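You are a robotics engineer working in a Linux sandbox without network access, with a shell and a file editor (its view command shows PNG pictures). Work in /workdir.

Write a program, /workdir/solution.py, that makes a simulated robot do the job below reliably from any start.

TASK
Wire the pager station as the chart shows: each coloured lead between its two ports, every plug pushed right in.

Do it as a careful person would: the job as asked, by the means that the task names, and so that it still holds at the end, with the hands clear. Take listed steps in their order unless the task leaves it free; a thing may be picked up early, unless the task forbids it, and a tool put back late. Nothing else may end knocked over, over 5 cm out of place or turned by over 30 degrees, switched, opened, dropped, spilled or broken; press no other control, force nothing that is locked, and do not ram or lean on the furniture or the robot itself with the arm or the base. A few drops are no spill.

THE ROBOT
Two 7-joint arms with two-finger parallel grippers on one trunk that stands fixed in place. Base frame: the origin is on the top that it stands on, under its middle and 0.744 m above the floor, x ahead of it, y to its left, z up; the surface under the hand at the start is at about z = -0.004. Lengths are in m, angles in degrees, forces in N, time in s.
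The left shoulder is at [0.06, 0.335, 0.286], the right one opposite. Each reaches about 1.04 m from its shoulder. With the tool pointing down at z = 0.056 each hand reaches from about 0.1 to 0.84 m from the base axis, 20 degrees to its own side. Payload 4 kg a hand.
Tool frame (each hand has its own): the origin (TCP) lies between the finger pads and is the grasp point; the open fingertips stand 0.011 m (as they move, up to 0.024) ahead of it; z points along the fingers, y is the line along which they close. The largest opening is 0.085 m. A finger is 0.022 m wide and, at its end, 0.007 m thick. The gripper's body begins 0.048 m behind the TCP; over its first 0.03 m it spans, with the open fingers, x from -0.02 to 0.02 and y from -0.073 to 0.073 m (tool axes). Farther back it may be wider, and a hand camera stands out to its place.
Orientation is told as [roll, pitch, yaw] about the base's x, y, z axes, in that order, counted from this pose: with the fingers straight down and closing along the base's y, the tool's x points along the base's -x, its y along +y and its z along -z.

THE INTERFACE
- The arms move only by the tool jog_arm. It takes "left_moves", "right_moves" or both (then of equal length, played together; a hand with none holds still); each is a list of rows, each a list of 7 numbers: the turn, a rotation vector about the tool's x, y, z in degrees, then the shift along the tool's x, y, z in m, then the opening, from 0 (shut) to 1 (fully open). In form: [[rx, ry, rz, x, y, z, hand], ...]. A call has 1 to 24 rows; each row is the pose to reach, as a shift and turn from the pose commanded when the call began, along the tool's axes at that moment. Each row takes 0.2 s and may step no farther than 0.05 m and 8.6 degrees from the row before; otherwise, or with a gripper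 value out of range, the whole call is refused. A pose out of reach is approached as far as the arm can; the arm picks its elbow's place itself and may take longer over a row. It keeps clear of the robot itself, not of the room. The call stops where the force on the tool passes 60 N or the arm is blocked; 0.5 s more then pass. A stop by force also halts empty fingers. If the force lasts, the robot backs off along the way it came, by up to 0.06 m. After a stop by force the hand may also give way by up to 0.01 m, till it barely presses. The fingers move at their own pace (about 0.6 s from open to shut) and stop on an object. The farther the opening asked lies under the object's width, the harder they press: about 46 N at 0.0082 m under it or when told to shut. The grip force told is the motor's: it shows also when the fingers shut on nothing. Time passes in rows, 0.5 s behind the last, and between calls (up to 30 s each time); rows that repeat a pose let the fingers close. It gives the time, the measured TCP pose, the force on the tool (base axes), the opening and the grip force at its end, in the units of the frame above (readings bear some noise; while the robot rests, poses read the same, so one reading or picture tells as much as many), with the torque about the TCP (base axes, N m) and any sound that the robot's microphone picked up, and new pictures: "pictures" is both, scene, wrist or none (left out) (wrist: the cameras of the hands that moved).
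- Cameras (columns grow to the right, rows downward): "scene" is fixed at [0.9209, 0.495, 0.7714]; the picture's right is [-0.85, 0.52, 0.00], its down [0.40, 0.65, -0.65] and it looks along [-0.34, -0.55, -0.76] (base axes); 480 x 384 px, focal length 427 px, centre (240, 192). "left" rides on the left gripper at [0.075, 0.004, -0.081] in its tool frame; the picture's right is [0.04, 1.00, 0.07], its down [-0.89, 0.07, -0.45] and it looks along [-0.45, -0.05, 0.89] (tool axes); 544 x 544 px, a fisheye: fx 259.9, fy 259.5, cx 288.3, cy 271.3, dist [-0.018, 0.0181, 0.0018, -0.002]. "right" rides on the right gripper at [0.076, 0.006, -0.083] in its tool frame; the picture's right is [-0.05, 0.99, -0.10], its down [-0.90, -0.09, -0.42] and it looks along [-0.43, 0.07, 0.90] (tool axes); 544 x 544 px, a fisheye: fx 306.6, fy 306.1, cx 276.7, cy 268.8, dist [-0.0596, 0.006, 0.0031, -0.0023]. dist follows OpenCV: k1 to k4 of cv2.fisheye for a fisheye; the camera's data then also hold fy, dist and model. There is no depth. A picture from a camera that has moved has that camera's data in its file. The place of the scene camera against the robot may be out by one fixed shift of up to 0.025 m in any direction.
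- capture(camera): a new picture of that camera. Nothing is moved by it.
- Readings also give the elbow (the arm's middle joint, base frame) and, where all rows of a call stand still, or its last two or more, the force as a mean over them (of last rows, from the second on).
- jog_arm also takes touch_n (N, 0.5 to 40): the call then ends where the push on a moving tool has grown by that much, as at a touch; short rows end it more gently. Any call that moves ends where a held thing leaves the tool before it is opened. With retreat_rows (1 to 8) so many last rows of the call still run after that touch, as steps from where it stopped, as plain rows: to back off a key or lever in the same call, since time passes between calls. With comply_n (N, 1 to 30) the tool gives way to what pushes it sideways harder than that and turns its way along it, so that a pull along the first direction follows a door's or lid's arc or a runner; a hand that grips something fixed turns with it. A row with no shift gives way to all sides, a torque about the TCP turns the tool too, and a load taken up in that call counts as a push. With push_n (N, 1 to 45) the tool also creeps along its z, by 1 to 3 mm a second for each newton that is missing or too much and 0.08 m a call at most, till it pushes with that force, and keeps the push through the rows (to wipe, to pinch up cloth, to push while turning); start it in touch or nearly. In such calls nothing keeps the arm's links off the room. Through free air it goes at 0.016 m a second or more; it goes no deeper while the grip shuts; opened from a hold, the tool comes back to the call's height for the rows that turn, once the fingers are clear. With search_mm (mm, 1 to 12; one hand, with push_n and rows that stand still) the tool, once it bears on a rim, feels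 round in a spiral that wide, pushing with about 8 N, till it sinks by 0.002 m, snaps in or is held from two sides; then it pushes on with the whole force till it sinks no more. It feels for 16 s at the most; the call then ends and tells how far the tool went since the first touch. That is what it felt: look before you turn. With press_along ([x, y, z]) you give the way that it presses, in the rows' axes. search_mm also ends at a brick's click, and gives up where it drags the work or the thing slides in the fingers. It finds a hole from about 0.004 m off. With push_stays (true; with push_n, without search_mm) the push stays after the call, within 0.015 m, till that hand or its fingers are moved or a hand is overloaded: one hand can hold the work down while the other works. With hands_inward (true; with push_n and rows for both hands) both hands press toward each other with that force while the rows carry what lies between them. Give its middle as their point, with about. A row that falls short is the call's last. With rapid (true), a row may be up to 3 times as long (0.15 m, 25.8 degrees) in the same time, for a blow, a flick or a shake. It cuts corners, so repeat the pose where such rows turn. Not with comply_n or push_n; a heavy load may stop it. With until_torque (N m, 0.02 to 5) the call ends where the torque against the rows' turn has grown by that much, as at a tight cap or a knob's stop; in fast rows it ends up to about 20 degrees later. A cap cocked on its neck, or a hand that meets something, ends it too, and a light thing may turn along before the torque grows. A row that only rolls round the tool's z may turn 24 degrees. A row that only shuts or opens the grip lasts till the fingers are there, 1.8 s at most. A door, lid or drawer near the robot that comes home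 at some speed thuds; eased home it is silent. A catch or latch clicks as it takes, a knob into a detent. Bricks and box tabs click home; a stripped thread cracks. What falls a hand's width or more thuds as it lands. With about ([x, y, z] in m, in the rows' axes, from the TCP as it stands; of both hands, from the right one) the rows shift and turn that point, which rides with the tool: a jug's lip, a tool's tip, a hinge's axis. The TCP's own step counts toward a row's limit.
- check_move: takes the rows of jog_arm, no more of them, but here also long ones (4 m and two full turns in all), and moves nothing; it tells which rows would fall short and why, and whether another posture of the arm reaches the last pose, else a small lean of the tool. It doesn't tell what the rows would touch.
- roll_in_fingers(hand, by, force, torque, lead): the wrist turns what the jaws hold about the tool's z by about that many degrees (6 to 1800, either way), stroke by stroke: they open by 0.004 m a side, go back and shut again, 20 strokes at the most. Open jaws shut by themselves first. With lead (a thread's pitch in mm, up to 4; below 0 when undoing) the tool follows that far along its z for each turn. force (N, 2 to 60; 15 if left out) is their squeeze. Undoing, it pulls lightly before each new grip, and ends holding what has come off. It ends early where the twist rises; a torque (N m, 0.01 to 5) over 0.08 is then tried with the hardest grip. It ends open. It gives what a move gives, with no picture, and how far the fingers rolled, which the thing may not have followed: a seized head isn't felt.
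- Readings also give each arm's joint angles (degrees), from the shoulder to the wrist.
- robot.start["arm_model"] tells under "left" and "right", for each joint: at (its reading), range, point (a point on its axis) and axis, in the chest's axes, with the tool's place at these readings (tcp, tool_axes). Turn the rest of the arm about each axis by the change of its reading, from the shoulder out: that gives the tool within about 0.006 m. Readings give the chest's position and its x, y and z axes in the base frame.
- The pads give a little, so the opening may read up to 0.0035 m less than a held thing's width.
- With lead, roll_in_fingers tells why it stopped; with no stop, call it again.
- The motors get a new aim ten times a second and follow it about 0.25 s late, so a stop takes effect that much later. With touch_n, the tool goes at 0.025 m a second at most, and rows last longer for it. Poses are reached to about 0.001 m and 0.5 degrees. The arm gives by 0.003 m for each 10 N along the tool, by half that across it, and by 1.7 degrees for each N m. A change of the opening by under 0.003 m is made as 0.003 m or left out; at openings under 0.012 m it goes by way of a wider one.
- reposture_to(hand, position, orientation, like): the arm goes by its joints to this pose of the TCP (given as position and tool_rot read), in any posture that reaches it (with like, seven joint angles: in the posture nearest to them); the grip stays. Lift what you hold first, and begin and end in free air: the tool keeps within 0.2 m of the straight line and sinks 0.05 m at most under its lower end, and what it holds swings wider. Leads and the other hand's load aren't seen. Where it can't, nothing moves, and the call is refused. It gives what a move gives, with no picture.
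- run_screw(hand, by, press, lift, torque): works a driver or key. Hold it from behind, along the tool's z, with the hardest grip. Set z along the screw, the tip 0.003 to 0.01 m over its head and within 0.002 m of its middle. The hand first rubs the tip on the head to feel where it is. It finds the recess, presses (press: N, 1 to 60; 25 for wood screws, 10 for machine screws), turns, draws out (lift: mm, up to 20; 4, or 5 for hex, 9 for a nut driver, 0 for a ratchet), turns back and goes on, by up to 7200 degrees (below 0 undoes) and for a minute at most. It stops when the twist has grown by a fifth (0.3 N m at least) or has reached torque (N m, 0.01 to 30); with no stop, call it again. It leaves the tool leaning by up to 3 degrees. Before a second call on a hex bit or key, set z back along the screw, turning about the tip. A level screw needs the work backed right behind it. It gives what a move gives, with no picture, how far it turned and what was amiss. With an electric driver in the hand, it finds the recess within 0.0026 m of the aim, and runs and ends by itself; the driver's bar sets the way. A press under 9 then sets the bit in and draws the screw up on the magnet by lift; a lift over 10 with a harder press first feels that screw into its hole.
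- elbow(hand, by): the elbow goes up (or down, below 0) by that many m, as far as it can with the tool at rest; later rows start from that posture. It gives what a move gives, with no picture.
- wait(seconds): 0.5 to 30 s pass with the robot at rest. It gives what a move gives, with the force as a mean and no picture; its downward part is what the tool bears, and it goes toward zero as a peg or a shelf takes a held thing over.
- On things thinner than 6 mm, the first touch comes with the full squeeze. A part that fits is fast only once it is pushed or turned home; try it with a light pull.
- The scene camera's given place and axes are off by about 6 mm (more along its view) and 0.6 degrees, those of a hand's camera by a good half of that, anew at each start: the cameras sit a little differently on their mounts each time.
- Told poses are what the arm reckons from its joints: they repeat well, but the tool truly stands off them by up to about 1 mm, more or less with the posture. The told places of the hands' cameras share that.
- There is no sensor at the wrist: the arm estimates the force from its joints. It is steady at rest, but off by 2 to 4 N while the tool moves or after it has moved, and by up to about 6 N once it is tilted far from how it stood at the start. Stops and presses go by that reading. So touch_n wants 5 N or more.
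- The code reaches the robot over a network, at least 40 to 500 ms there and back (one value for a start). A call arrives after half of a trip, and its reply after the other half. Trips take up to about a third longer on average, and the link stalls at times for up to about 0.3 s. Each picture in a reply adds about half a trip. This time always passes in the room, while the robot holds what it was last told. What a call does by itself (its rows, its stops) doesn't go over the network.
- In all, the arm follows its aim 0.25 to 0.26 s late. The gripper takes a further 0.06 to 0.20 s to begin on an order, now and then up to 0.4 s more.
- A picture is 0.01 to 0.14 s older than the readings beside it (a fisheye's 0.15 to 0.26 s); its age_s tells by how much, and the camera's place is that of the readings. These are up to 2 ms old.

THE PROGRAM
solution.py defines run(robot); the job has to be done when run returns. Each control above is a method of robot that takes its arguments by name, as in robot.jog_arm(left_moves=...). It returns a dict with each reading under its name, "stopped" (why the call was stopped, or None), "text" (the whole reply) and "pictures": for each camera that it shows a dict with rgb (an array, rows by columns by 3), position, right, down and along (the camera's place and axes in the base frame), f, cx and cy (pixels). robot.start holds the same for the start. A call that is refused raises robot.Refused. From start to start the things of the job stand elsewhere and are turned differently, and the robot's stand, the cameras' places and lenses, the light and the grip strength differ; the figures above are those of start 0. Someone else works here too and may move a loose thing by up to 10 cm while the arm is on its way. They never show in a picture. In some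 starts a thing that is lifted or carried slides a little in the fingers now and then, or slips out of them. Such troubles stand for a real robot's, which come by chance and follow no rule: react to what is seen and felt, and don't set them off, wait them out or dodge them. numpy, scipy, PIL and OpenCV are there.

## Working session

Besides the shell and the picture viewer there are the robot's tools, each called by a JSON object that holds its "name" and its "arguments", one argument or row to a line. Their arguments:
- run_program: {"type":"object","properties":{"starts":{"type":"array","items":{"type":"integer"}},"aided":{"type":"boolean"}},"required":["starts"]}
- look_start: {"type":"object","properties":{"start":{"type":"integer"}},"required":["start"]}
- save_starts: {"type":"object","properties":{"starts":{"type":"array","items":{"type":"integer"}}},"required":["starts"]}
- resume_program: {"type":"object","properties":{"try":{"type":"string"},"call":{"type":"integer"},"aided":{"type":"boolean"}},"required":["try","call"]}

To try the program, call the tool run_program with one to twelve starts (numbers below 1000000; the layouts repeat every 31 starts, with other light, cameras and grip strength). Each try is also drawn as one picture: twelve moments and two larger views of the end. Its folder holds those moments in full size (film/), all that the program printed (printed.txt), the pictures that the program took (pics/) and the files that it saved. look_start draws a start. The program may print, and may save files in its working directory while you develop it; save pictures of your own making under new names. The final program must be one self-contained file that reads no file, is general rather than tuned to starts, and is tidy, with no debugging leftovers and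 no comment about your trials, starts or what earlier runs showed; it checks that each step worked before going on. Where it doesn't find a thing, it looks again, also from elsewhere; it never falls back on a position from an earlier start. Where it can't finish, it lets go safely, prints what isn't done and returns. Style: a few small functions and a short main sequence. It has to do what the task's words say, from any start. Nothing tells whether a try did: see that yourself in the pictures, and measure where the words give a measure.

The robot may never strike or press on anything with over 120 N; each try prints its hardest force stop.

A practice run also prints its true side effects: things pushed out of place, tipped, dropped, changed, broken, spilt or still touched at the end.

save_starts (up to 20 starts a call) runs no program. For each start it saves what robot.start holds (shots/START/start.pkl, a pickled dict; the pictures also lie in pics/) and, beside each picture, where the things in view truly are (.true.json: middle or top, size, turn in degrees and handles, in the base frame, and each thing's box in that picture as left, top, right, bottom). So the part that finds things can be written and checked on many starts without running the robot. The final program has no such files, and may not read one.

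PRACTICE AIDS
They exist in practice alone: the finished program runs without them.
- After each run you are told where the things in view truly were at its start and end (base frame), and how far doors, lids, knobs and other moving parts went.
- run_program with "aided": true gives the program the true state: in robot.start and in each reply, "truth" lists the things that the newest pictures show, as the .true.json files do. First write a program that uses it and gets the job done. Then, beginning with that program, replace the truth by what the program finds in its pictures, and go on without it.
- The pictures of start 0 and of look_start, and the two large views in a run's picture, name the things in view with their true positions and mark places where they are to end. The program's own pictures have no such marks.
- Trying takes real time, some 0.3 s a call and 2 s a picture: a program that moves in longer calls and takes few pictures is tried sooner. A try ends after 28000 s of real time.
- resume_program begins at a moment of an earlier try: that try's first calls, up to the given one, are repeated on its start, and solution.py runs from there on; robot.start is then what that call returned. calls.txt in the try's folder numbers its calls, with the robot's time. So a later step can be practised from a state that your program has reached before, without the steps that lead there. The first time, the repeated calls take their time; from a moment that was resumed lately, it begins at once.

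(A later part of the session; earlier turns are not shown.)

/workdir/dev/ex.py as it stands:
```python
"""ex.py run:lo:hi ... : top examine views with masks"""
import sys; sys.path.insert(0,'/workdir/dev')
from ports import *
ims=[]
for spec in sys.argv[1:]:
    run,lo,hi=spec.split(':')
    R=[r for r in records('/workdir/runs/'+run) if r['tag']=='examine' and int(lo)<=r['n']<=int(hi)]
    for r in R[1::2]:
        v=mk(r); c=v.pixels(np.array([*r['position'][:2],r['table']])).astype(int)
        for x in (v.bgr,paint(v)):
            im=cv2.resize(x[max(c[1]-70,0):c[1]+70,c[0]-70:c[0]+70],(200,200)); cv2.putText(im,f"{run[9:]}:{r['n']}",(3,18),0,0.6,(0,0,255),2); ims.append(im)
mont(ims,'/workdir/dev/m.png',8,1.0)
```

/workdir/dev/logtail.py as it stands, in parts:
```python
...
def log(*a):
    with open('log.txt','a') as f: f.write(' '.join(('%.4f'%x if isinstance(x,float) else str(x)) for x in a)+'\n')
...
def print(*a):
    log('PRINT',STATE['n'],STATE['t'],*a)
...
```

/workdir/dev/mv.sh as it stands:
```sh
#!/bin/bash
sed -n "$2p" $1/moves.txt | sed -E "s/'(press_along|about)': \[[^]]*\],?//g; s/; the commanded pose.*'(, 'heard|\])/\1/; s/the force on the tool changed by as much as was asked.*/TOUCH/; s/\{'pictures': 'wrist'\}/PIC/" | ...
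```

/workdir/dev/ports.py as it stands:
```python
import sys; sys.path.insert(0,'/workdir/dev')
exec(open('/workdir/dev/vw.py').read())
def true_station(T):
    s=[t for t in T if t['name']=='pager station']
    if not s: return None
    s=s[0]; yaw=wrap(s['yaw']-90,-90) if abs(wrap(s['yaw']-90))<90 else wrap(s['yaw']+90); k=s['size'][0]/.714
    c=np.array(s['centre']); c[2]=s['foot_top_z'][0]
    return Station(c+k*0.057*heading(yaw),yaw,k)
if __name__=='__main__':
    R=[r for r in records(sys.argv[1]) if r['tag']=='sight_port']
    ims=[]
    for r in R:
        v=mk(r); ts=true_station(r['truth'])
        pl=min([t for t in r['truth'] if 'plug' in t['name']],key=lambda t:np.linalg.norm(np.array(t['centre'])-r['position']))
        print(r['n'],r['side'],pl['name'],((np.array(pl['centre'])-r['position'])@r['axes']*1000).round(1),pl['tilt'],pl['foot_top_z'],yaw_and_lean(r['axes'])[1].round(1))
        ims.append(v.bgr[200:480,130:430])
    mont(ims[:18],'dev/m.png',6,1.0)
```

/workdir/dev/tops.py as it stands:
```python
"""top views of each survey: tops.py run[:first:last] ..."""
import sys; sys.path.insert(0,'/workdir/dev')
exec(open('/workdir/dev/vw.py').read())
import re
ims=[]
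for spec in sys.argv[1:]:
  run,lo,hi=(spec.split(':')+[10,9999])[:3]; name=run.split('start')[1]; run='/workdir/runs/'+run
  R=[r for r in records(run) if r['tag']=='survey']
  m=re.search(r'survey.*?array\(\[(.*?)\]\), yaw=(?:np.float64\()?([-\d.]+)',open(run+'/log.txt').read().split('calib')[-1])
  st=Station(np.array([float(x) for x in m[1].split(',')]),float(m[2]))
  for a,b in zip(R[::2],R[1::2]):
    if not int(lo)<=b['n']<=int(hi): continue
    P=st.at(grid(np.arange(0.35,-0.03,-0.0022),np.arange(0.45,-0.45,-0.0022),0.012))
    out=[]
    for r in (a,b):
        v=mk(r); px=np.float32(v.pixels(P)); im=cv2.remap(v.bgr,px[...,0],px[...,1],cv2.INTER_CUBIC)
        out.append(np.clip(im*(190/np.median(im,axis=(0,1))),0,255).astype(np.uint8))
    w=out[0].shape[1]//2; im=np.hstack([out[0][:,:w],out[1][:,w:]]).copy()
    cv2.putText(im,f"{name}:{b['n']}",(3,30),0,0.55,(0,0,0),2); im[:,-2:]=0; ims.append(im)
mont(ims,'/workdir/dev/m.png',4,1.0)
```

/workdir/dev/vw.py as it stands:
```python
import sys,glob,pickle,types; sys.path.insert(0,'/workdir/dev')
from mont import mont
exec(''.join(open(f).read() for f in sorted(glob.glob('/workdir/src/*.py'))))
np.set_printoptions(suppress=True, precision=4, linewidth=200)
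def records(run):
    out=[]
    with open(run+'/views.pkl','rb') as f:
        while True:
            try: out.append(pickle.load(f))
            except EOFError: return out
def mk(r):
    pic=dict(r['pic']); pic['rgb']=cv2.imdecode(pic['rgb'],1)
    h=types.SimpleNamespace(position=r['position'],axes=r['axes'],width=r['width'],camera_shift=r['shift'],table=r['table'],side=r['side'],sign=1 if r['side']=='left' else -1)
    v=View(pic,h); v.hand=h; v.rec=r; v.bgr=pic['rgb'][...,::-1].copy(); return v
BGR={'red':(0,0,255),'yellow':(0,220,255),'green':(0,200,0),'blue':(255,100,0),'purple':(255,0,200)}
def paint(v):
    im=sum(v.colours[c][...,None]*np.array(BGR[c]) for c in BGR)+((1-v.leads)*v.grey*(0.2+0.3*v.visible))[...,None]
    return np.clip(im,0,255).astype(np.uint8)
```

{"name": "run_program", "arguments": {
  "starts": [112,113,114,115,116,117,118,119,120,121,122,123]
}}

```text
start 112: the program ran to its end; ended at 1152 s after 464 calls; force stops 0; side effects: none; picture: runs/027_start112/film.png
truly, at the start (base frame, m): blue station lead middle [0.612, -0.268, -0.005]; blue station plug middle [0.725, -0.237, -0.004], turned -85.0 degrees; blue station plug middle [0.729, -0.277, -0.004], turned -85.0 degrees; green station lead middle [0.555, -0.084, -0.006]; green station plug middle [0.662, -0.13, -0.003], turned -120.0 degrees; green station plug middle [0.642, -0.164, -0.004], turned -120.0 degrees; red station lead middle [0.614, -0.34, -0.005]; red station plug middle [0.725, -0.322, -0.003], turned 85.0 degrees; red station plug middle [0.722, -0.36, -0.004], turned -95.0 degrees; yellow station lead middle [0.475, 0.159, -0.006]; yellow station plug middle [0.59, 0.143, -0.003], turned 72.0 degrees; yellow station plug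 middle [0.578, 0.105, -0.003], turned 72.0 degrees; purple station lead middle [0.516, 0.247, -0.006]; purple station plug middle [0.614, 0.31, -0.003], turned 112.0 degrees; purple station plug middle [0.629, 0.272, -0.003], turned 111.0 degrees; pager station middle [0.415, -0.049, 0.054], turned 94.0 degrees
truly, at the end (base frame, m): blue station lead middle [0.558, -0.257, 0.014]; blue station plug middle [0.49, -0.182, 0.026], turned -87.0 degrees; blue station plug middle [0.5, -0.346, 0.026], turned 93.0 degrees; green station lead middle [0.597, -0.17, 0.014]; green station plug middle [0.495, -0.254, 0.026], turned -86.0 degrees; green station plug middle [0.487, -0.13, 0.026], turned 93.0 degrees; red station lead middle [0.575, -0.015, 0.006]; red station plug middle [0.486, -0.076, 0.026], turned -89.0 degrees; red station plug middle [0.482, -0.007, 0.026], turned 93.0 degrees; yellow station lead middle [0.587, 0.094, 0.004]; yellow station plug middle [0.479, 0.047, 0.025], turned 97.0 degrees; yellow station plug middle [0.475, 0.115, 0.026], turned -87.0 degrees; purple station lead middle [0.504, 0.155, 0.011]; purple station plug middle [0.467, 0.254, 0.026], turned -93.0 degrees; purple station plug middle [0.472, 0.169, 0.026], turned 93.0 degrees; pager station middle [0.413, -0.05, 0.053], turned 93.0 degrees
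t 1151.6 calls 464 | 377 975.3000 the red plug has slid in the fingers. | 421 1065.2000 the red plug has slid in the fingers. | 464 1151.6000 All leads are plugged in.

start 113: the program ran to its end; ended at 935 s after 367 calls; force stops 0; side effects: none; picture: runs/027_start113/film.png
truly, at the start (base frame, m): blue station lead middle [0.543, -0.266, -0.001]; blue station plug middle [0.661, -0.269, 0.001], turned 75.0 degrees; blue station plug middle [0.651, -0.308, 0.001], turned 76.0 degrees; green station lead middle [0.607, -0.103, 0.016]; green station plug middle [0.706, -0.08, 0.001], turned 90.0 degrees; green station plug middle [0.706, -0.12, 0.001], turned -89.0 degrees; red station lead middle [0.522, -0.345, -0.001]; red station plug middle [0.638, -0.341, 0.001], turned 78.0 degrees; red station plug middle [0.63, -0.382, 0.001], turned 79.0 degrees; yellow station lead middle [0.648, 0.168, -0.001]; yellow station plug middle [0.76, 0.139, 0.001], turned 63.0 degrees; yellow station plug middle [0.741, 0.103, 0.001], turned 63.0 degrees; purple station lead middle [0.658, 0.257, 0.0]; purple station plug middle [0.769, 0.288, 0.001], turned 93.0 degrees; purple station plug middle [0.771, 0.247, 0.001], turned 93.0 degrees; pager station middle [0.446, 0.074, 0.057], turned 73.0 degrees
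truly, at the end (base frame, m): blue station lead middle [0.485, -0.157, 0.02]; blue station plug middle [0.473, -0.074, 0.03], turned 73.0 degrees; blue station plug middle [0.426, -0.227, 0.03], turned -107.0 degrees; green station lead middle [0.573, -0.113, 0.021]; green station plug middle [0.488, -0.025, 0.03], turned -107.0 degrees; green station plug middle [0.452, -0.141, 0.029], turned 74.0 degrees; red station lead middle [0.616, 0.017, 0.01]; red station plug middle [0.505, 0.024, 0.03], turned -107.0 degrees; red station plug middle [0.524, 0.089, 0.03], turned -108.0 degrees; yellow station lead middle [0.631, 0.2, 0.015]; yellow station plug middle [0.559, 0.204, 0.03], turned 73.0 degrees; yellow station plug middle [0.54, 0.14, 0.03], turned 75.0 degrees; purple station lead middle [0.667, 0.246, 0.01]; purple station plug middle [0.599, 0.334, 0.03], turned -109.0 degrees; purple station plug middle [0.574, 0.254, 0.03], turned -108.0 degrees; pager station middle [0.446, 0.074, 0.057], turned 73.0 degrees
t 935.3 calls 367 | 367 935.3000 All leads are plugged in.

start 114: the program ran to its end; ended at 902 s after 363 calls; force stops 0; side effects: none; picture: runs/027_start114/film.png
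truly, at the start (base frame, m): blue station lead middle [0.603, -0.269, 0.027]; blue station plug middle [0.682, -0.267, 0.003], turned -96.0 degrees; blue station plug middle [0.679, -0.308, 0.003], turned -102.0 degrees; green station lead middle [0.551, -0.128, 0.0]; green station plug middle [0.667, -0.109, 0.003], turned -88.0 degrees; green station plug middle [0.668, -0.149, 0.003], turned -88.0 degrees; red station lead middle [0.547, -0.338, 0.001]; red station plug middle [0.663, -0.339, 0.003], turned -100.0 degrees; red station plug middle [0.656, -0.38, 0.003], turned -100.0 degrees; yellow station lead middle [0.552, 0.227, 0.001]; yellow station plug middle [0.656, 0.174, 0.003], turned 52.0 degrees; yellow station plug middle [0.631, 0.142, 0.003], turned 52.0 degrees; purple station lead middle [0.624, 0.285, 0.0]; purple station plug middle [0.74, 0.272, 0.003], turned 71.0 degrees; purple station plug middle [0.727, 0.233, 0.003], turned 71.0 degrees; pager station middle [0.408, -0.035, 0.061], turned 84.0 degrees
truly, at the end (base frame, m): blue station lead middle [0.557, -0.265, 0.013]; blue station plug middle [0.465, -0.183, 0.033], turned -97.0 degrees; blue station plug middle [0.448, -0.35, 0.033], turned 85.0 degrees; green station lead middle [0.574, -0.191, 0.018]; green station plug middle [0.458, -0.256, 0.033], turned -95.0 degrees; green station plug middle [0.471, -0.128, 0.033], turned 84.0 degrees; red station lead middle [0.545, -0.082, 0.021]; red station plug middle [0.479, -0.074, 0.033], turned 84.0 degrees; red station plug middle [0.486, -0.003, 0.033], turned -94.0 degrees; yellow station lead middle [0.603, 0.098, 0.012]; yellow station plug middle [0.491, 0.052, 0.032], turned -99.0 degrees; yellow station plug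 middle [0.499, 0.122, 0.033], turned -96.0 degrees; purple station lead middle [0.53, 0.22, 0.009]; purple station plug middle [0.504, 0.177, 0.033], turned 84.0 degrees; purple station plug middle [0.513, 0.265, 0.033], turned -94.0 degrees; pager station middle [0.409, -0.035, 0.061], turned 84.0 degrees
t 901.7 calls 363 | 363 901.7000 All leads are plugged in.

start 115: the program ran to its end; ended at 1021 s after 397 calls; force stops 0; side effects: none; picture: runs/027_start115/film.png
truly, at the start (base frame, m): blue station lead middle [0.472, -0.19, -0.005]; blue station plug middle [0.593, -0.189, -0.002], turned -114.0 degrees; blue station plug middle [0.582, -0.235, -0.002], turned 76.0 degrees; green station lead middle [0.553, -0.202, -0.004]; green station plug middle [0.654, -0.267, -0.003], turned -135.0 degrees; green station plug middle [0.626, -0.296, -0.003], turned -135.0 degrees; red station lead middle [0.535, -0.453, -0.004]; red station plug middle [0.633, -0.398, -0.002], turned 98.0 degrees; red station plug middle [0.638, -0.437, -0.002], turned -82.0 degrees; yellow station lead middle [0.66, 0.002, 0.002]; yellow station plug middle [0.728, 0.045, -0.002], turned 94.0 degrees; yellow station plug middle [0.73, 0.007, -0.002], turned -86.0 degrees; purple station lead middle [0.638, 0.181, 0.001]; purple station plug middle [0.735, 0.236, -0.002], turned -72.0 degrees; purple station plug middle [0.746, 0.2, -0.003], turned -76.0 degrees; pager station middle [0.439, -0.021, 0.056], turned 78.0 degrees
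truly, at the end (base frame, m): blue station lead middle [0.501, -0.216, 0.019]; blue station plug middle [0.48, -0.172, 0.027], turned -102.0 degrees; blue station plug middle [0.449, -0.338, 0.028], turned 80.0 degrees; green station lead middle [0.574, -0.188, 0.014]; green station plug middle [0.49, -0.118, 0.027], turned 80.0 degrees; green station plug middle [0.466, -0.245, 0.027], turned 81.0 degrees; red station lead middle [0.606, -0.031, 0.006]; red station plug middle [0.502, -0.065, 0.028], turned -146.0 degrees; red station plug middle [0.515, 0.006, 0.027], turned 80.0 degrees; yellow station lead middle [0.589, 0.112, 0.019]; yellow station plug middle [0.526, 0.061, 0.027], turned 81.0 degrees; yellow station plug middle [0.538, 0.13, 0.028], turned 80.0 degrees; purple station lead middle [0.666, 0.207, 0.011]; purple station plug middle [0.565, 0.271, 0.028], turned 82.0 degrees; purple station plug middle [0.549, 0.184, 0.028], turned 79.0 degrees; pager station middle [0.435, -0.02, 0.056], turned 79.0 degrees
t 1021.2 calls 396 | 396 1021.2000 All leads are plugged in.

start 116: the program ran to its end; ended at 863 s after 335 calls; force stops 0; side effects: none; picture: runs/027_start116/film.png
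truly, at the start (base frame, m): blue station lead middle [0.631, -0.268, -0.003]; blue station plug middle [0.747, -0.246, -0.002], turned 89.0 degrees; blue station plug middle [0.746, -0.287, -0.002], turned 89.0 degrees; green station lead middle [0.642, -0.068, -0.004]; green station plug middle [0.754, -0.105, -0.002], turned 61.0 degrees; green station plug middle [0.734, -0.141, -0.002], turned 61.0 degrees; red station lead middle [0.592, -0.321, -0.004]; red station plug middle [0.708, -0.323, -0.002], turned 76.0 degrees; red station plug middle [0.698, -0.363, -0.002], turned 76.0 degrees; yellow station lead middle [0.62, 0.214, -0.004]; yellow station plug middle [0.732, 0.185, -0.002], turned 63.0 degrees; yellow station plug middle [0.713, 0.149, -0.002], turned 63.0 degrees; purple station lead middle [0.618, 0.352, 0.012]; purple station plug middle [0.713, 0.339, -0.002], turned -115.0 degrees; purple station plug middle [0.694, 0.304, -0.002], turned -118.0 degrees; pager station middle [0.461, -0.014, 0.055], turned 87.0 degrees
truly, at the end (base frame, m): blue station lead middle [0.549, -0.224, 0.024]; blue station plug middle [0.523, -0.153, 0.027], turned 87.0 degrees; blue station plug middle [0.515, -0.317, 0.027], turned -93.0 degrees; green station lead middle [0.633, -0.159, 0.008]; green station plug middle [0.519, -0.225, 0.027], turned -95.0 degrees; green station plug middle [0.526, -0.101, 0.027], turned -93.0 degrees; red station lead middle [0.632, 0.001, 0.008]; red station plug middle [0.535, 0.021, 0.027], turned -96.0 degrees; red station plug middle [0.531, -0.048, 0.027], turned -93.0 degrees; yellow station lead middle [0.647, 0.122, 0.006]; yellow station plug middle [0.537, 0.075, 0.027], turned 90.0 degrees; yellow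 station plug middle [0.541, 0.143, 0.027], turned -92.0 degrees; purple station lead middle [0.578, 0.207, 0.009]; purple station plug middle [0.544, 0.196, 0.028], turned 87.0 degrees; purple station plug middle [0.548, 0.281, 0.027], turned 85.0 degrees; pager station middle [0.461, -0.014, 0.055], turned 87.0 degrees
t 862.6 calls 335 | 335 862.6000 All leads are plugged in.

start 117: the program ran to its end; ended at 947 s after 363 calls; force stops 0; side effects: none; picture: runs/027_start117/film.png
truly, at the start (base frame, m): blue station lead middle [0.629, -0.275, -0.003]; blue station plug middle [0.744, -0.246, -0.001], turned 95.0 degrees; blue station plug middle [0.748, -0.286, -0.001], turned 95.0 degrees; green station lead middle [0.639, -0.175, -0.003]; green station plug middle [0.754, -0.146, -0.001], turned 92.0 degrees; green station plug middle [0.755, -0.186, -0.001], turned 92.0 degrees; red station lead middle [0.601, -0.322, -0.002]; red station plug middle [0.716, -0.33, -0.001], turned -104.0 degrees; red station plug middle [0.707, -0.369, -0.001], turned -103.0 degrees; yellow station lead middle [0.497, 0.131, -0.003]; yellow station plug middle [0.601, 0.17, -0.001], turned 98.0 degrees; yellow station plug middle [0.606, 0.131, -0.001], turned 98.0 degrees; purple station lead middle [0.52, 0.328, -0.003]; purple station plug middle [0.635, 0.317, -0.001], turned -107.0 degrees; purple station plug middle [0.624, 0.279, -0.001], turned -107.0 degrees; pager station middle [0.43, -0.093, 0.057], turned 94.0 degrees
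truly, at the end (base frame, m): blue station lead middle [0.552, -0.282, 0.007]; blue station plug middle [0.509, -0.227, 0.029], turned 95.0 degrees; blue station plug middle [0.52, -0.393, 0.029], turned -86.0 degrees; green station lead middle [0.609, -0.227, 0.012]; green station plug middle [0.506, -0.173, 0.029], turned -87.0 degrees; green station plug middle [0.514, -0.3, 0.029], turned -87.0 degrees; red station lead middle [0.515, -0.068, 0.005]; red station plug middle [0.5, -0.049, 0.029], turned -85.0 degrees; red station plug middle [0.505, -0.119, 0.029], turned 93.0 degrees; yellow station lead middle [0.601, 0.063, 0.017]; yellow station plug middle [0.496, 0.006, 0.029], turned 92.0 degrees; yellow station plug middle [0.492, 0.075, 0.029], turned -85.0 degrees; purple station lead middle [0.587, 0.199, 0.009]; purple station plug middle [0.488, 0.13, 0.029], turned -86.0 degrees; purple station plug middle [0.482, 0.217, 0.029], turned 94.0 degrees; pager station middle [0.43, -0.093, 0.057], turned 94.0 degrees
t 947.2 calls 362 | 362 947.2000 All leads are plugged in.

start 118: the program ran to its end; ended at 1343 s after 571 calls; force stops 0; side effects: none; picture: runs/027_start118/film.png
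truly, at the start (base frame, m): blue station lead middle [0.615, -0.209, -0.006]; blue station plug middle [0.728, -0.178, -0.003], turned 97.0 degrees; blue station plug middle [0.733, -0.218, -0.003], turned 96.0 degrees; green station lead middle [0.6, -0.007, -0.006]; green station plug middle [0.716, -0.021, -0.003], turned 73.0 degrees; green station plug middle [0.704, -0.059, -0.003], turned 73.0 degrees; red station lead middle [0.702, -0.267, -0.006]; red station plug middle [0.8, -0.207, -0.003], turned 109.0 degrees; red station plug middle [0.814, -0.245, -0.004], turned 109.0 degrees; yellow station lead middle [0.636, 0.211, 0.01]; yellow station plug middle [0.727, 0.214, -0.003], turned 67.0 degrees; yellow station plug middle [0.712, 0.177, -0.003], turned -112.0 degrees; purple station lead middle [0.553, 0.358, -0.005]; purple station plug middle [0.653, 0.417, -0.004], turned 107.0 degrees; purple station plug middle [0.666, 0.378, -0.003], turned 108.0 degrees; pager station middle [0.461, 0.067, 0.052], turned 100.0 degrees
truly, at the end (base frame, m): blue station lead middle [0.661, -0.128, 0.018]; blue station plug middle [0.578, -0.209, 0.025], turned -98.0 degrees; blue station plug middle [0.551, -0.052, 0.025], turned -81.0 degrees; green station lead middle [0.641, -0.017, 0.025]; green station plug middle [0.563, -0.121, 0.025], turned 100.0 degrees; green station plug middle [0.542, -0.001, 0.025], turned -85.0 degrees; red station lead middle [0.626, 0.059, 0.021]; red station plug middle [0.523, 0.115, 0.025], turned 100.0 degrees; red station plug middle [0.535, 0.05, 0.025], turned -80.0 degrees; yellow station lead middle [0.592, 0.204, 0.015]; yellow station plug middle [0.503, 0.233, 0.025], turned 100.0 degrees; yellow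 station plug middle [0.514, 0.167, 0.025], turned 97.0 degrees; purple station lead middle [0.544, 0.269, 0.012]; purple station plug middle [0.48, 0.366, 0.025], turned -83.0 degrees; purple station plug middle [0.494, 0.284, 0.025], turned 101.0 degrees; pager station middle [0.461, 0.067, 0.052], turned 100.0 degrees
t 1343.1 calls 571 | 498 1186.3000 the right hand did not get to its place. | 531 1252.0000 a cord may be caught with the red plug. | 571 1343.1000 All leads are plugged in.

start 119: the program ran to its end; ended at 930 s after 369 calls; force stops 0; side effects: none; picture: runs/027_start119/film.png
truly, at the start (base frame, m): blue station lead middle [0.454, -0.278, -0.002]; blue station plug middle [0.569, -0.282, 0.001], turned -112.0 degrees; blue station plug middle [0.563, -0.321, 0.001], turned -100.0 degrees; green station lead middle [0.568, -0.239, 0.0]; green station plug middle [0.674, -0.287, 0.001], turned 53.0 degrees; green station plug middle [0.649, -0.321, 0.001], turned 51.0 degrees; red station lead middle [0.56, -0.373, -0.001]; red station plug middle [0.675, -0.367, 0.001], turned 80.0 degrees; red station plug middle [0.668, -0.407, 0.001], turned 80.0 degrees; yellow station lead middle [0.63, 0.029, -0.001]; yellow station plug middle [0.735, 0.073, 0.001], turned -75.0 degrees; yellow station plug middle [0.745, 0.035, 0.001], turned -75.0 degrees; purple station lead middle [0.66, 0.211, -0.001]; purple station plug middle [0.774, 0.224, 0.001], turned 84.0 degrees; purple station plug middle [0.77, 0.184, 0.001], turned 84.0 degrees; pager station middle [0.433, -0.053, 0.055], turned 83.0 degrees
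truly, at the end (base frame, m): blue station lead middle [0.58, -0.282, 0.01]; blue station plug middle [0.465, -0.346, 0.029], turned 87.0 degrees; blue station plug middle [0.482, -0.19, 0.029], turned 90.0 degrees; green station lead middle [0.574, -0.192, 0.012]; green station plug middle [0.488, -0.139, 0.029], turned -98.0 degrees; green station plug middle [0.475, -0.258, 0.029], turned -96.0 degrees; red station lead middle [0.602, -0.089, 0.021]; red station plug middle [0.495, -0.089, 0.029], turned -94.0 degrees; red station plug middle [0.503, -0.023, 0.028], turned 81.0 degrees; yellow station lead middle [0.612, 0.029, 0.027]; yellow station plug middle [0.508, 0.029, 0.029], turned -95.0 degrees; yellow station plug middle [0.516, 0.093, 0.028], turned -97.0 degrees; purple station lead middle [0.547, 0.127, 0.011]; purple station plug middle [0.53, 0.227, 0.029], turned 110.0 degrees; purple station plug middle [0.521, 0.145, 0.029], turned 83.0 degrees; pager station middle [0.43, -0.052, 0.055], turned 84.0 degrees
t 929.6 calls 369 | 369 929.6000 All leads are plugged in.

start 120: the program ran to its end; ended at 899 s after 383 calls; force stops 0; side effects: none; picture: runs/027_start120/film.png
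truly, at the start (base frame, m): blue station lead middle [0.684, -0.144, 0.004]; blue station plug middle [0.746, -0.098, 0.001], turned 101.0 degrees; blue station plug middle [0.753, -0.135, 0.001], turned -80.0 degrees; green station lead middle [0.479, -0.045, -0.002]; green station plug middle [0.595, -0.019, 0.001], turned 92.0 degrees; green station plug middle [0.596, -0.059, 0.001], turned 92.0 degrees; red station lead middle [0.574, -0.241, -0.001]; red station plug middle [0.67, -0.178, 0.001], turned -66.0 degrees; red station plug middle [0.686, -0.214, 0.001], turned -66.0 degrees; yellow station lead middle [0.554, 0.233, -0.001]; yellow station plug middle [0.661, 0.28, 0.001], turned 99.0 degrees; yellow station plug middle [0.667, 0.239, 0.001], turned 99.0 degrees; purple station lead middle [0.499, 0.338, -0.001]; purple station plug middle [0.577, 0.423, 0.001], turned 125.0 degrees; purple station plug middle [0.601, 0.39, 0.001], turned 125.0 degrees; pager station middle [0.393, 0.107, 0.057], turned 97.0 degrees
truly, at the end (base frame, m): blue station lead middle [0.519, -0.111, 0.024]; blue station plug middle [0.478, -0.018, 0.03], turned 99.0 degrees; blue station plug middle [0.498, -0.18, 0.03], turned 98.0 degrees; green station lead middle [0.557, 0.012, 0.011]; green station plug middle [0.472, 0.033, 0.03], turned -84.0 degrees; green station plug middle [0.487, -0.09, 0.03], turned -84.0 degrees; red station lead middle [0.566, 0.128, 0.008]; red station plug middle [0.459, 0.154, 0.03], turned 96.0 degrees; red station plug middle [0.468, 0.086, 0.03], turned 100.0 degrees; yellow station lead middle [0.528, 0.192, 0.021]; yellow station plug middle [0.444, 0.274, 0.03], turned -85.0 degrees; yellow station plug middle [0.452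, 0.208, 0.03], turned 99.0 degrees; purple station lead middle [0.488, 0.312, 0.016]; purple station plug middle [0.427, 0.412, 0.03], turned -86.0 degrees; purple station plug middle [0.437, 0.328, 0.03], turned 97.0 degrees; pager station middle [0.393, 0.107, 0.057], turned 97.0 degrees
t 899.4 calls 383 | 383 899.4000 All leads are plugged in.

start 121: the program ran to its end; ended at 1145 s after 452 calls; force stops 0; side effects: none; picture: runs/027_start121/film.png
truly, at the start (base frame, m): blue station lead middle [0.507, -0.272, -0.002]; blue station plug middle [0.619, -0.237, 0.002], turned 42.0 degrees; blue station plug middle [0.622, -0.27, 0.0], turned 130.0 degrees; green station lead middle [0.626, -0.047, 0.014]; green station plug middle [0.699, -0.037, -0.002], turned 58.0 degrees; green station plug middle [0.679, -0.071, -0.002], turned -121.0 degrees; red station lead middle [0.589, -0.249, -0.005]; red station plug middle [0.705, -0.256, -0.002], turned 78.0 degrees; red station plug middle [0.696, -0.295, -0.002], turned 77.0 degrees; yellow station lead middle [0.531, 0.302, -0.004]; yellow station plug middle [0.638, 0.257, -0.002], turned -122.0 degrees; yellow station plug middle [0.617, 0.224, -0.002], turned -122.0 degrees; purple station lead middle [0.587, 0.348, 0.003]; purple station plug middle [0.692, 0.386, -0.002], turned 93.0 degrees; purple station plug middle [0.695, 0.348, -0.002], turned -86.0 degrees; pager station middle [0.418, 0.057, 0.055], turned 89.0 degrees
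truly, at the end (base frame, m): blue station lead middle [0.528, -0.127, 0.018]; blue station plug middle [0.487, -0.081, 0.027], turned 89.0 degrees; blue station plug middle [0.484, -0.244, 0.027], turned 90.0 degrees; green station lead middle [0.528, -0.076, 0.016]; green station plug middle [0.485, -0.153, 0.027], turned 89.0 degrees; green station plug middle [0.487, -0.027, 0.028], turned 84.0 degrees; red station lead middle [0.59, 0.079, 0.006]; red station plug middle [0.49, 0.095, 0.027], turned -93.0 degrees; red station plug middle [0.489, 0.026, 0.027], turned -91.0 degrees; yellow station lead middle [0.601, 0.194, 0.01]; yellow station plug middle [0.491, 0.149, 0.027], turned -97.0 degrees; yellow station plug middle [0.492, 0.217, 0.027], turned 89.0 degrees; purple station lead middle [0.6, 0.324, 0.017]; purple station plug middle [0.493, 0.272, 0.027], turned 89.0 degrees; purple station plug middle [0.494, 0.357, 0.027], turned 89.0 degrees; pager station middle [0.418, 0.057, 0.055], turned 89.0 degrees
t 1144.6 calls 452 | 364 930.1000 the purple plug is not properly between the fingers. | 452 1144.6000 All leads are plugged in.

start 122: the program ran to its end; ended at 1060 s after 395 calls; force stops 0; side effects: none; picture: runs/027_start122/film.png
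truly, at the start (base frame, m): blue station lead middle [0.484, -0.348, 0.0]; blue station plug middle [0.602, -0.338, 0.003], turned 83.0 degrees; blue station plug middle [0.597, -0.378, 0.003], turned 83.0 degrees; green station lead middle [0.556, -0.294, 0.002]; green station plug middle [0.671, -0.271, 0.003], turned 93.0 degrees; green station plug middle [0.673, -0.311, 0.003], turned 92.0 degrees; red station lead middle [0.559, -0.429, 0.0]; red station plug middle [0.674, -0.443, 0.003], turned 71.0 degrees; red station plug middle [0.66, -0.481, 0.003], turned 71.0 degrees; yellow station lead middle [0.624, -0.013, 0.0]; yellow station plug middle [0.736, -0.043, 0.003], turned 62.0 degrees; yellow station plug middle [0.717, -0.078, 0.003], turned 62.0 degrees; purple station lead middle [0.587, 0.067, 0.001]; purple station plug middle [0.697, 0.102, 0.003], turned 95.0 degrees; purple station plug middle [0.701, 0.061, 0.003], turned 95.0 degrees; wiring chart middle [0.194, -0.048, 0.13], turned 85.0 degrees
truly, at the end (base frame, m): blue station lead middle [0.534, -0.404, 0.013]; blue station plug middle [0.413, -0.475, 0.031], turned -100.0 degrees; blue station plug middle [0.438, -0.315, 0.032], turned -99.0 degrees; green station lead middle [0.505, -0.356, 0.028]; green station plug middle [0.446, -0.263, 0.032], turned -98.0 degrees; green station plug middle [0.427, -0.386, 0.032], turned 82.0 degrees; red station lead middle [0.483, -0.214, 0.008]; red station plug middle [0.456, -0.211, 0.032], turned -98.0 degrees; red station plug middle [0.466, -0.144, 0.031], turned -97.0 degrees; yellow station lead middle [0.582, -0.061, 0.015]; yellow station plug middle [0.484, -0.024, 0.031], turned -101.0 degrees; yellow station plug middle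 [0.474, -0.09, 0.032], turned -93.0 degrees; purple station lead middle [0.544, -0.001, 0.018]; purple station plug middle [0.505, 0.113, 0.031], turned -102.0 degrees; purple station plug middle [0.492, 0.029, 0.032], turned -99.0 degrees; pager station middle [0.39, -0.171, 0.059], turned 81.0 degrees
t 1059.7 calls 395 | 395 1059.7000 All leads are plugged in.

start 123: the program ran to its end; ended at 1881 s after 814 calls; force stops 0; side effects: none; picture: runs/027_start123/film.png
truly, at the start (base frame, m): blue station lead middle [0.694, -0.196, 0.006]; blue station plug middle [0.786, -0.15, -0.004], turned 102.0 degrees; blue station plug middle [0.794, -0.188, -0.005], turned -75.0 degrees; green station lead middle [0.652, 0.017, -0.001]; green station plug middle [0.765, 0.014, -0.004], turned 72.0 degrees; green station plug middle [0.754, -0.022, -0.005], turned -107.0 degrees; red station lead middle [0.678, -0.24, 0.002]; red station plug middle [0.78, -0.226, -0.004], turned -138.0 degrees; red station plug middle [0.776, -0.267, -0.004], turned 85.0 degrees; yellow station lead middle [0.528, 0.295, -0.006]; yellow station plug middle [0.645, 0.291, -0.005], turned 72.0 degrees; yellow station plug middle [0.632, 0.25, -0.004], turned 72.0 degrees; purple station lead middle [0.479, 0.367, -0.007]; purple station plug middle [0.591, 0.39, -0.005], turned -87.0 degrees; purple station plug middle [0.593, 0.35, -0.005], turned -87.0 degrees; pager station middle [0.436, -0.021, 0.05], turned 103.0 degrees
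truly, at the end (base frame, m): blue station lead middle [0.575, -0.135, 0.026]; blue station plug middle [0.579, -0.28, 0.024], turned 107.0 degrees; blue station plug middle [0.537, -0.128, 0.024], turned 105.0 degrees; green station lead middle [0.631, -0.099, 0.012]; green station plug middle [0.555, -0.195, 0.024], turned 107.0 degrees; green station plug middle [0.523, -0.078, 0.024], turned 107.0 degrees; red station lead middle [0.556, -0.047, 0.027]; red station plug middle [0.493, 0.036, 0.024], turned -72.0 degrees; red station plug middle [0.511, -0.029, 0.024], turned -76.0 degrees; yellow station lead middle [0.554, 0.184, 0.006]; yellow station plug middle [0.479, 0.087, 0.024], turned 107.0 degrees; yellow station plug middle [0.461, 0.15, 0.024], turned -75.0 degrees; purple station lead middle [0.527, 0.232, 0.003]; purple station plug middle [0.447, 0.201, 0.024], turned 104.0 degrees; purple station plug middle [0.425, 0.28, 0.023], turned 107.0 degrees; pager station middle [0.436, -0.018, 0.05], turned 106.0 degrees
t 1880.9 calls 814 | 310 758.5000 a cord may be caught with the blue plug. | 325 789.2000 the blue plug is not where it was. | 406 954.8000 the right hand did not get to its place. | 441 1047.1000 the right hand did not get to its place. | 477 1133.3000 the right hand did not get to its place. | 512 1219.5000 the right hand did not get to its place. | 547 1300.5000 the right hand did not get to its place. | 584 1389.5000 the right hand did not get to its place. | 639 1517.2000 the red plug is not where it was. | 645 1529.4000 no plug for the open ports is to be seen. | 738 1738.4000 the right hand did not get to its place. | 754 1763.1000 the red plug is not where it was. | 814 1880.9000 All leads are plugged in
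```

```bash
cd /workdir; cat > dev/brief.py <<'E'
import sys,re,glob
for r in sorted(sum([glob.glob('/workdir/runs/'+a) for a in sys.argv[1:]],[])):
    o=[];n=''
    for l in open(r+'/log.txt'):
        if l.startswith('survey'): n=l.split()[2]
        if l.startswith('===='): o.append('|'+n+re.search(r"colour='(.)",l)[1]+re.search(r", (\d)\) cpu",l)[1])
        elif l.startswith('fit'): o.append(l.split()[-1][1:4])
        elif l.startswith('grasp'):
            a=float(l.split()[1]); o+= [] if abs(a+.003)<1e-4 else ['g%d'%round(a*1000)]
        elif l.startswith('snap'): o.append('S'+(l.split()[2] if l.split()[2]!='1' else '') if 'True' in l else 'NOSNAP')
        elif l.startswith('put'): o.append('DOWN')
        elif l.startswith('spot'): o.append('L')
        elif l.startswith('caught'): o.append('caught')
        elif l.startswith('POP'): o.append('POP')
        elif l.startswith('PRINT') and 'again' in l: o.append('!')
    print(r[-3:],' '.join(o))
E
python3 dev/brief.py 027_start123 027_start118 027_start112 027_start121; python3 dev/tops.py 027_start123:20:35 027_start123:200:800
```

```text
112 |31g3 .75 L S |63g1 .80 S5 |94y7 .58 caught .73 g-5 L S |141y6 .54 DOWN |162y6 .77 S |189p9 .73 caught .78 g-5 L S |234p8 .74 S |262b0 .83 L S5 |299b2 .86 S |326r4 .71 L S4 |362r5 .56 ! DOWN |388r5 .71 g1 DOWN |408r5 .76 ! DOWN |432r5 .72 S
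118 |31p9 .80 L S |62p8 .81 S |91b0 .79 L S |125b2 .78 S |153g3 .79 L DOWN |176g3 .76 S |203g1 .75 S |232y6 .65 L S |265y7 .77 S |292r4 .77 L DOWN |318r4 .74 S |346r5 .61 g-27 DOWN |364r5 .52 g-25 DOWN |384r5 .70 g17 DOWN |403r5 .66 g-13 DOWN |422r5 .59 g-13 DOWN |441r4 .60 g-5 L S |491r5 .68 ! |503r5 .68 g-27 DOWN |522r5 .75 ! DOWN |542r5 .76 S
121 |31g3 .78 L S |62g1 .79 S |90y7 .51 L DOWN |113y7 .64 g-1 S |141y6 .47 g3 DOWN |160y6 .70 S |188b0 .82 g-15 caught .50 g-5 L DOWN |227b0 .80 S |254b2 .82 S13 |293r4 .58 L S |325r5 .62 S |354p9 .66 g17 ! DOWN |375p9 .67 g-27 L DOWN |398p9 .72 S |425p8 .68 S
123 |31p9 .68 L S |65p8 .78 S |92y7 .65 L S5 |128y6 .69 S9 |164g3 .79 L DOWN |189g3 .79 S |218g1 .81 S |247b0 .74 L DOWN |273b0 .71 S |302b2 .59 g-1 ! DOWN |321b2 .29 ! |330b2 .37 g-25 DOWN |349b2 .75 S5 |380r4 .60 caught .47 g-5 ! DOWN |418r4 .64 caught .45 g-5 ! DOWN |453r4 .62 caught .46 g-5 ! DOWN |489r4 .76 caught .46 g-5 ! DOWN |524r4 .76 caught .47 g-5 ! DOWN |559r4 .84 g-1 caught .45 g-5 ! DOWN |596r4 .63 g17 caught .46 g-5 L |634r4 .32 ! ! |649r4 .55 DOWN |668r4 .47 DOWN |688r4 .47 g17 DOWN |707r4 .67 g7 DOWN |726r4 .79 ! DOWN |750r4 .29 ! |759r4 .75 g1 S |787r5 .66 S
```

View /workdir/dev/m.png

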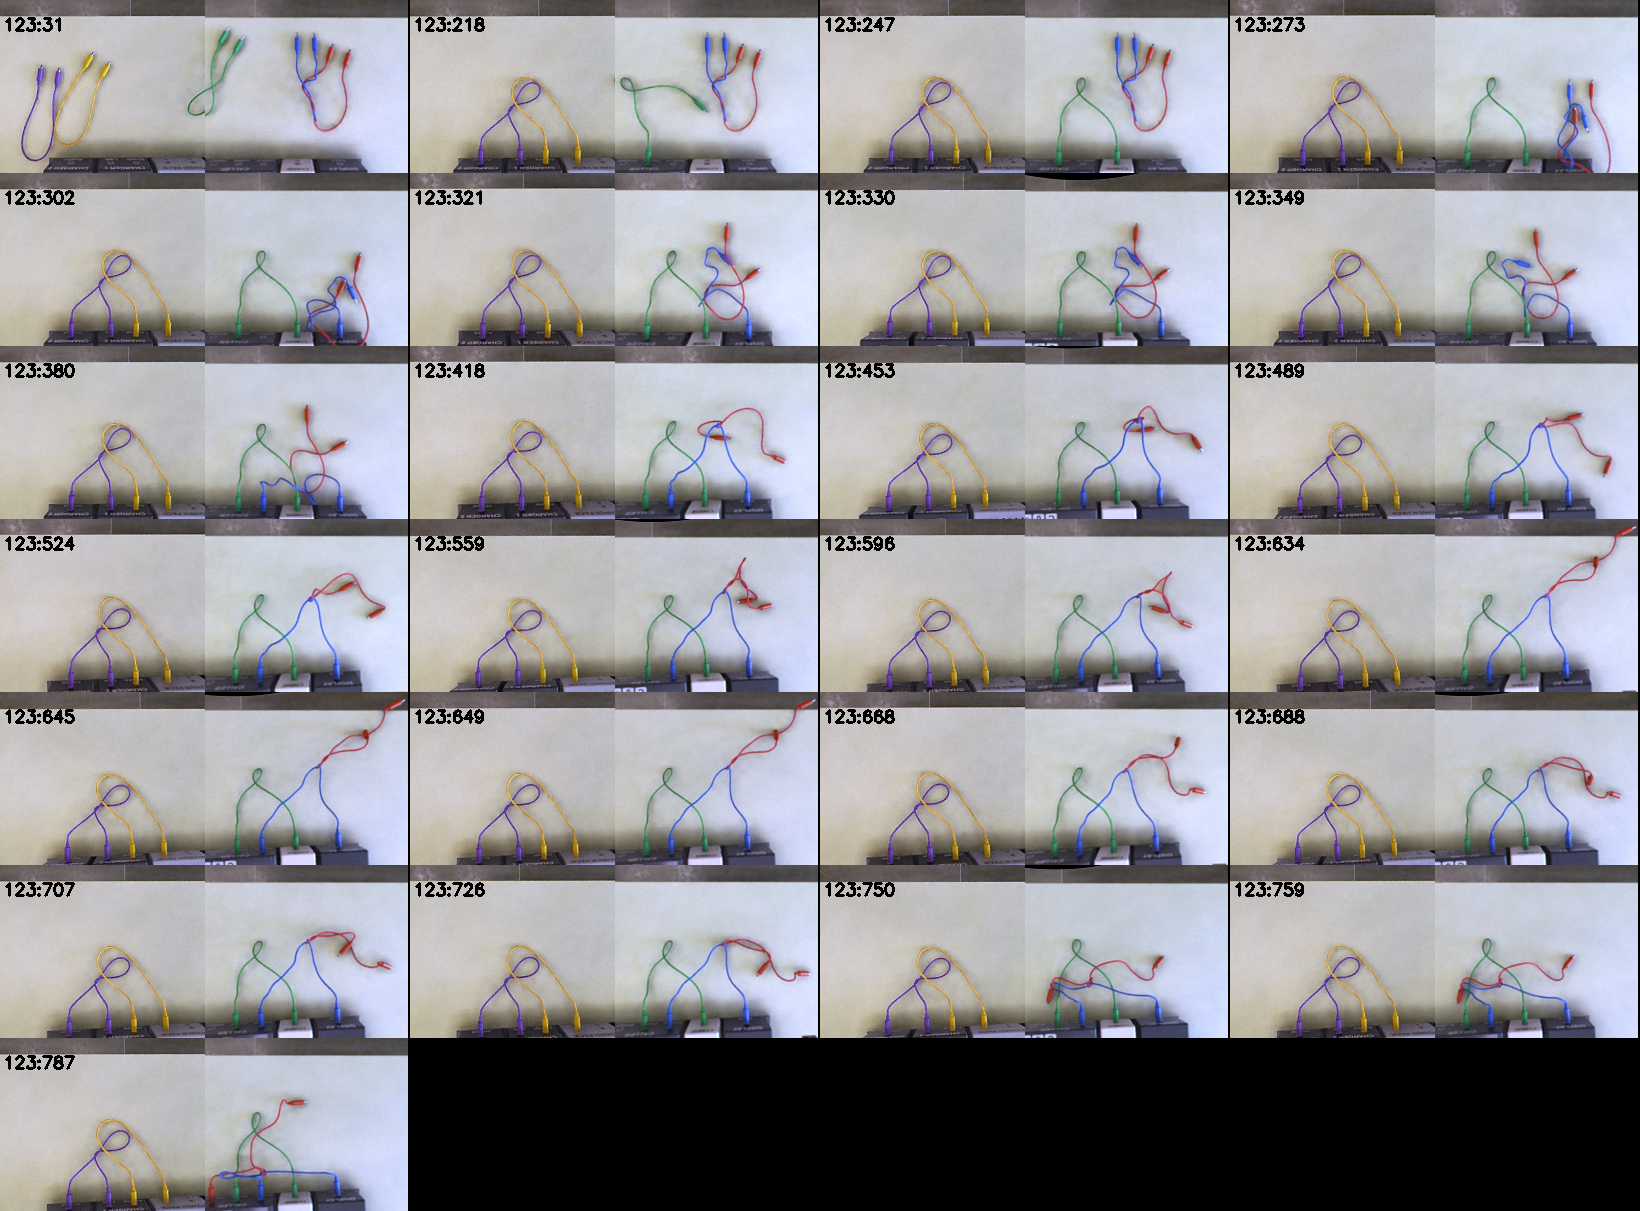

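```bash
cd /workdir; grep "^caught" runs/027_start123/log.txt runs/026*/log.txt runs/027_start1[01]*/log.txt runs/027_start12[0-2]/log.txt -h | sed -E 's/caught \[ *[-0-9.]+ +[-0-9.]+ +([0-9.]+) *\].*/\1/' | tr '\n' ' '; echo; dev/mv.sh runs/027_start123 388,390 170;  dev/mv.sh runs/027_start123 401,410 170; dev/mv.sh runs/027_start123 603,606 170; dev/mv.sh runs/027_start123 617,630 250; grep "^slide" runs/027_start112/log.txt | tr '\n' ' '; cat runs/02[67]*/log.txt | grep "^slide" | awk '{print $3, $2}' | sort -n | head -8 | tr '\n' '|';  cat runs/02[67]*/log.txt | grep "^slide" | awk '{print ($2<0?-$2:$2)}' | sort -n | tail -8 | tr '\n' ' '; python3 dev/ex.py 027_start123:634:790 027_start121:90:160 027_start118:346:440
```

```text
0.4458 0.413 0.3835 0.3786 0.2322 0.3195 0.4512 0.058 0.0845 0.0626 0.0503 0.0725 0.1241 0.1207 0.0687 0.053 0.0572 0.1189 0.0505 0.0707 0.0644 0.0518 0.0837 0.0519 0.054 0.058 0.08 
388 r n=1 [ 0.684 -0.2695 0.0377] err=[ 0.7 -0.1 1. ] [0.3, 9.0, -49.3] F=[-0.6 1.9 0.7] w=0.0216  {'touch_n': 8} 
389 r n=1 [ 0.6832 -0.2695 0.0367] err=[-0.1 -0.1 0. ] [0.0, 9.4, -49.9] F=[-0.7 1.9 0.8] w=0.0216  {'touch_n': 8} 
390 r n=6 [ 0.6827 -0.2696 0.0161] err=[-0.6 -0.2 -0.6] [-0.1, 9.5, -49.4] F=[-1.5 1.3 1.2] w=0.0216  {'touch_n': 8} 
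401 l n=1 [0.4633 0.1992 0.0427] err=[-0.5 -0.4 1. ] [0.4, 0.2, -167.2] F=[-0.1 -1.9 -1.1] w=0.0104  
402 l n=8 [0.4549 0.1972 0.0574] err=[ 2.4 0.4 -6.5] [0.3, 10.4, -167.4] F=[ 6.1 -2.9 -16.8] w=0.0104  
403 r n=2 [ 0.6955 -0.2652 0.445 ] err=[ -1.1 1.4 -20.3] [-0.3, -32.9, -49.1] F=[-3.4 2. -6.5] w=0.0104  {'touch_n': 11} ["stopped in row 2 (right hand): TOUCH
404 l n=8 [0.4645 0.2007 0.0428] err=[-0. 1.3 7. ] [0.0, 0.2, -167.7] F=[1.8 3.6 5.7] w=0.0104  
405 l n=1 [0.464 0.2004 0.0445] err=[-0.5 -0.3 1.7] [0.1, -0.1, -167.8] F=[ 1.2 0.5 -1.2] w=0.0268  
406 l n=6 [0.4618 0.1992 0.1656] err=[-2.4 -1.5 -4.6] [0.3, 0.3, -167.8] F=[ 0.1 0.4 -2.6] w=0.0268  
407 r n=2 [ 0.6939 -0.2648 0.4398] err=[ 0.4 -0.8 -3.9] [-0.4, -32.4, -49.4] F=[ -4.2 1.8 -11.7] w=0.0104  
408 r n=9 [ 0.6979 -0.2639 0.0971] err=[4. 0.9 7.1] [0.2, -32.7, -49.7] F=[-0.9 1.7 4.2] w=0.0104  {'touch_n': 11} 
409 r n=1 [ 0.6937 -0.2647 0.0899] err=[-0.2 0.1 -0.1] [-0.1, -32.2, -49.6] F=[-0.9 1.1 4.1] w=0.0104  {'touch_n': 11} 
410 r n=5 [ 0.6595 -0.3324 0.0897] err=[-0.2 -0. -0.3] [-0.1, -0.2, -49.3] F=[0. 0.7 1.7] w=0.0104  {'touch_n': 8} 
603 r n=6 [ 0.7061 -0.2437 0.0159] err=[0.3 0.4 0.7] [0.0, 0.1, 83.4] F=[-1.2 0.4 2.1] w=0.0216  {'touch_n': 8} 
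604 r n=1 [ 0.7062 -0.2438 0.016 ] err=[ 0.1 -0.1 0.1] [0.0, 0.1, 83.4] F=[-1.2 0.5 2. ] w=0.0104  
605 r n=12 [ 0.7065 -0.2439 0.4276] err=[ 0.3 -0.1 -37.6] [-19.6, -0.3, 83.3] F=[-2.4 1.1 -3.4] w=0.0104  {'touch_n': 8} ["stopped in row 12 (right hand): TOUCH
606 l n=3 [0.4465 0.2013 0.1899] err=[-0.7 0.1 -0.3] [-0.1, -0.1, -164.7] F=[ 0.7 1.2 -0.5] w=0.0852  
617 l n=1 [0.4546 0.2022 0.0417] err=[-0.1 -0.2 -0.1] [-0.1, -0.1, -164.9] F=[-0.2 -1.1 0.1] w=0.0104  
618 l n=8 [0.4445 0.1998 0.0573] err=[ 0.4 0.5 -5.8] [-0.1, 10.5, -164.5] F=[ 4.8 -0.8 -15.3] w=0.0104  
619 r n=1 [ 0.7055 -0.243 0.4573] err=[-0.7 0.8 -7.9] [-21.3, 0.2, 83.5] F=[-4.1 2.2 -9.2] w=0.0108  {'touch_n': 11} 
620 r n=1 [ 0.7059 -0.2443 0.4629] err=[-0.3 -0.5 -2.3] [-21.4, -0.5, 83.3] F=[ -5.5 2.9 -12.1] w=0.0108  {'touch_n': 11} 
621 l n=8 [0.4529 0.2021 0.0418] err=[-1.1 -0.3 5.9] [-0.2, 0.3, -164.9] F=[-1.2 1.5 -2.6] w=0.0104  ['heard: thud, thud, thud', 'stopped in row 8 (right hand): the held thing left the tool]
622 l n=1 [0.4529 0.2021 0.0419] err=[0. 0. 0.1] [-0.2, 0.3, -164.9] F=[-0.2 1.7 0. ] w=0.0268  
623 l n=6 [0.4522 0.2015 0.1706] err=[-0.2 0. 0.4] [-0.2, 0.4, -164.9] F=[ 1. 0.2 -2.2] w=0.0268  
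624 l n=5 [0.4501 0.3459 0.2599] err=[ 0.1 0.2 -0.1] [0.2, 0.0, 179.9] F=[-0.2 1.3 -2.4] w=0.0268  
625 r n=19 [ 0.5753 -0.0054 0.4839] err=[ 0.7 -0.4 3.9] [1.3, 25.3, -163.9] F=[-0.5 0.8 1.5] w=0.0  
626 r n=1 [ 0.5741 -0.0054 0.4803] err=[-0.5 -0.4 0.3] [-0.1, 24.3, -164.5] F=[-0.8 0.3 2.1] w=0.0  
627 r n=17 [ 0.552 -0.0156 0.2322] err=[-0.6 0.1 -0.3] [0.0, -0.1, -164.6] F=[-0.4 0.1 -0.1] w=0.0  
628 r n=10 [ 0.5521 -0.015 0.0869] err=[-0.5 0.7 -0.2] [0.0, -0.2, -164.5] F=[-0.9 0.2 2.4] w=0.0  
629 r n=1 [ 0.5521 -0.0149 0.087 ] err=[0. 0.1 0.1] [0.0, -0.2, -164.5] F=[-0.6 0.2 2.5] w=0.0268  
630 r n=6 [ 0.5525 -0.0154 0.1704] err=[ 0.1 -0.6 0.4] [0.0, -0.1, -164.6] F=[-1.8 -0.3 -0.7] w=0.0268  
slide 0.6467 0.6311 slide 0.2222 0.6769 slide -0.7626 0.7210 slide -0.6437 0.5373 slide 0.0337 0.7175 slide -0.2803 0.6903 slide -1.0620 0.6201 slide -0.7472 0.7464 slide 0.7460 0.4986 slide -0.4114 0.2816 slide -0.4768 0.3292 slide 0.3830 0.3662 0.2816 -0.4114|0.3292 -0.4768|0.3662 0.3830|0.4651 -0.0710|0.4900 1.6069|0.4986 0.7460|0.5071 0.2226|0.5085 -0.6176|2.1647 2.2325 2.3537 2.4238 2.4399 2.5012 3.1213 3.2166 
```

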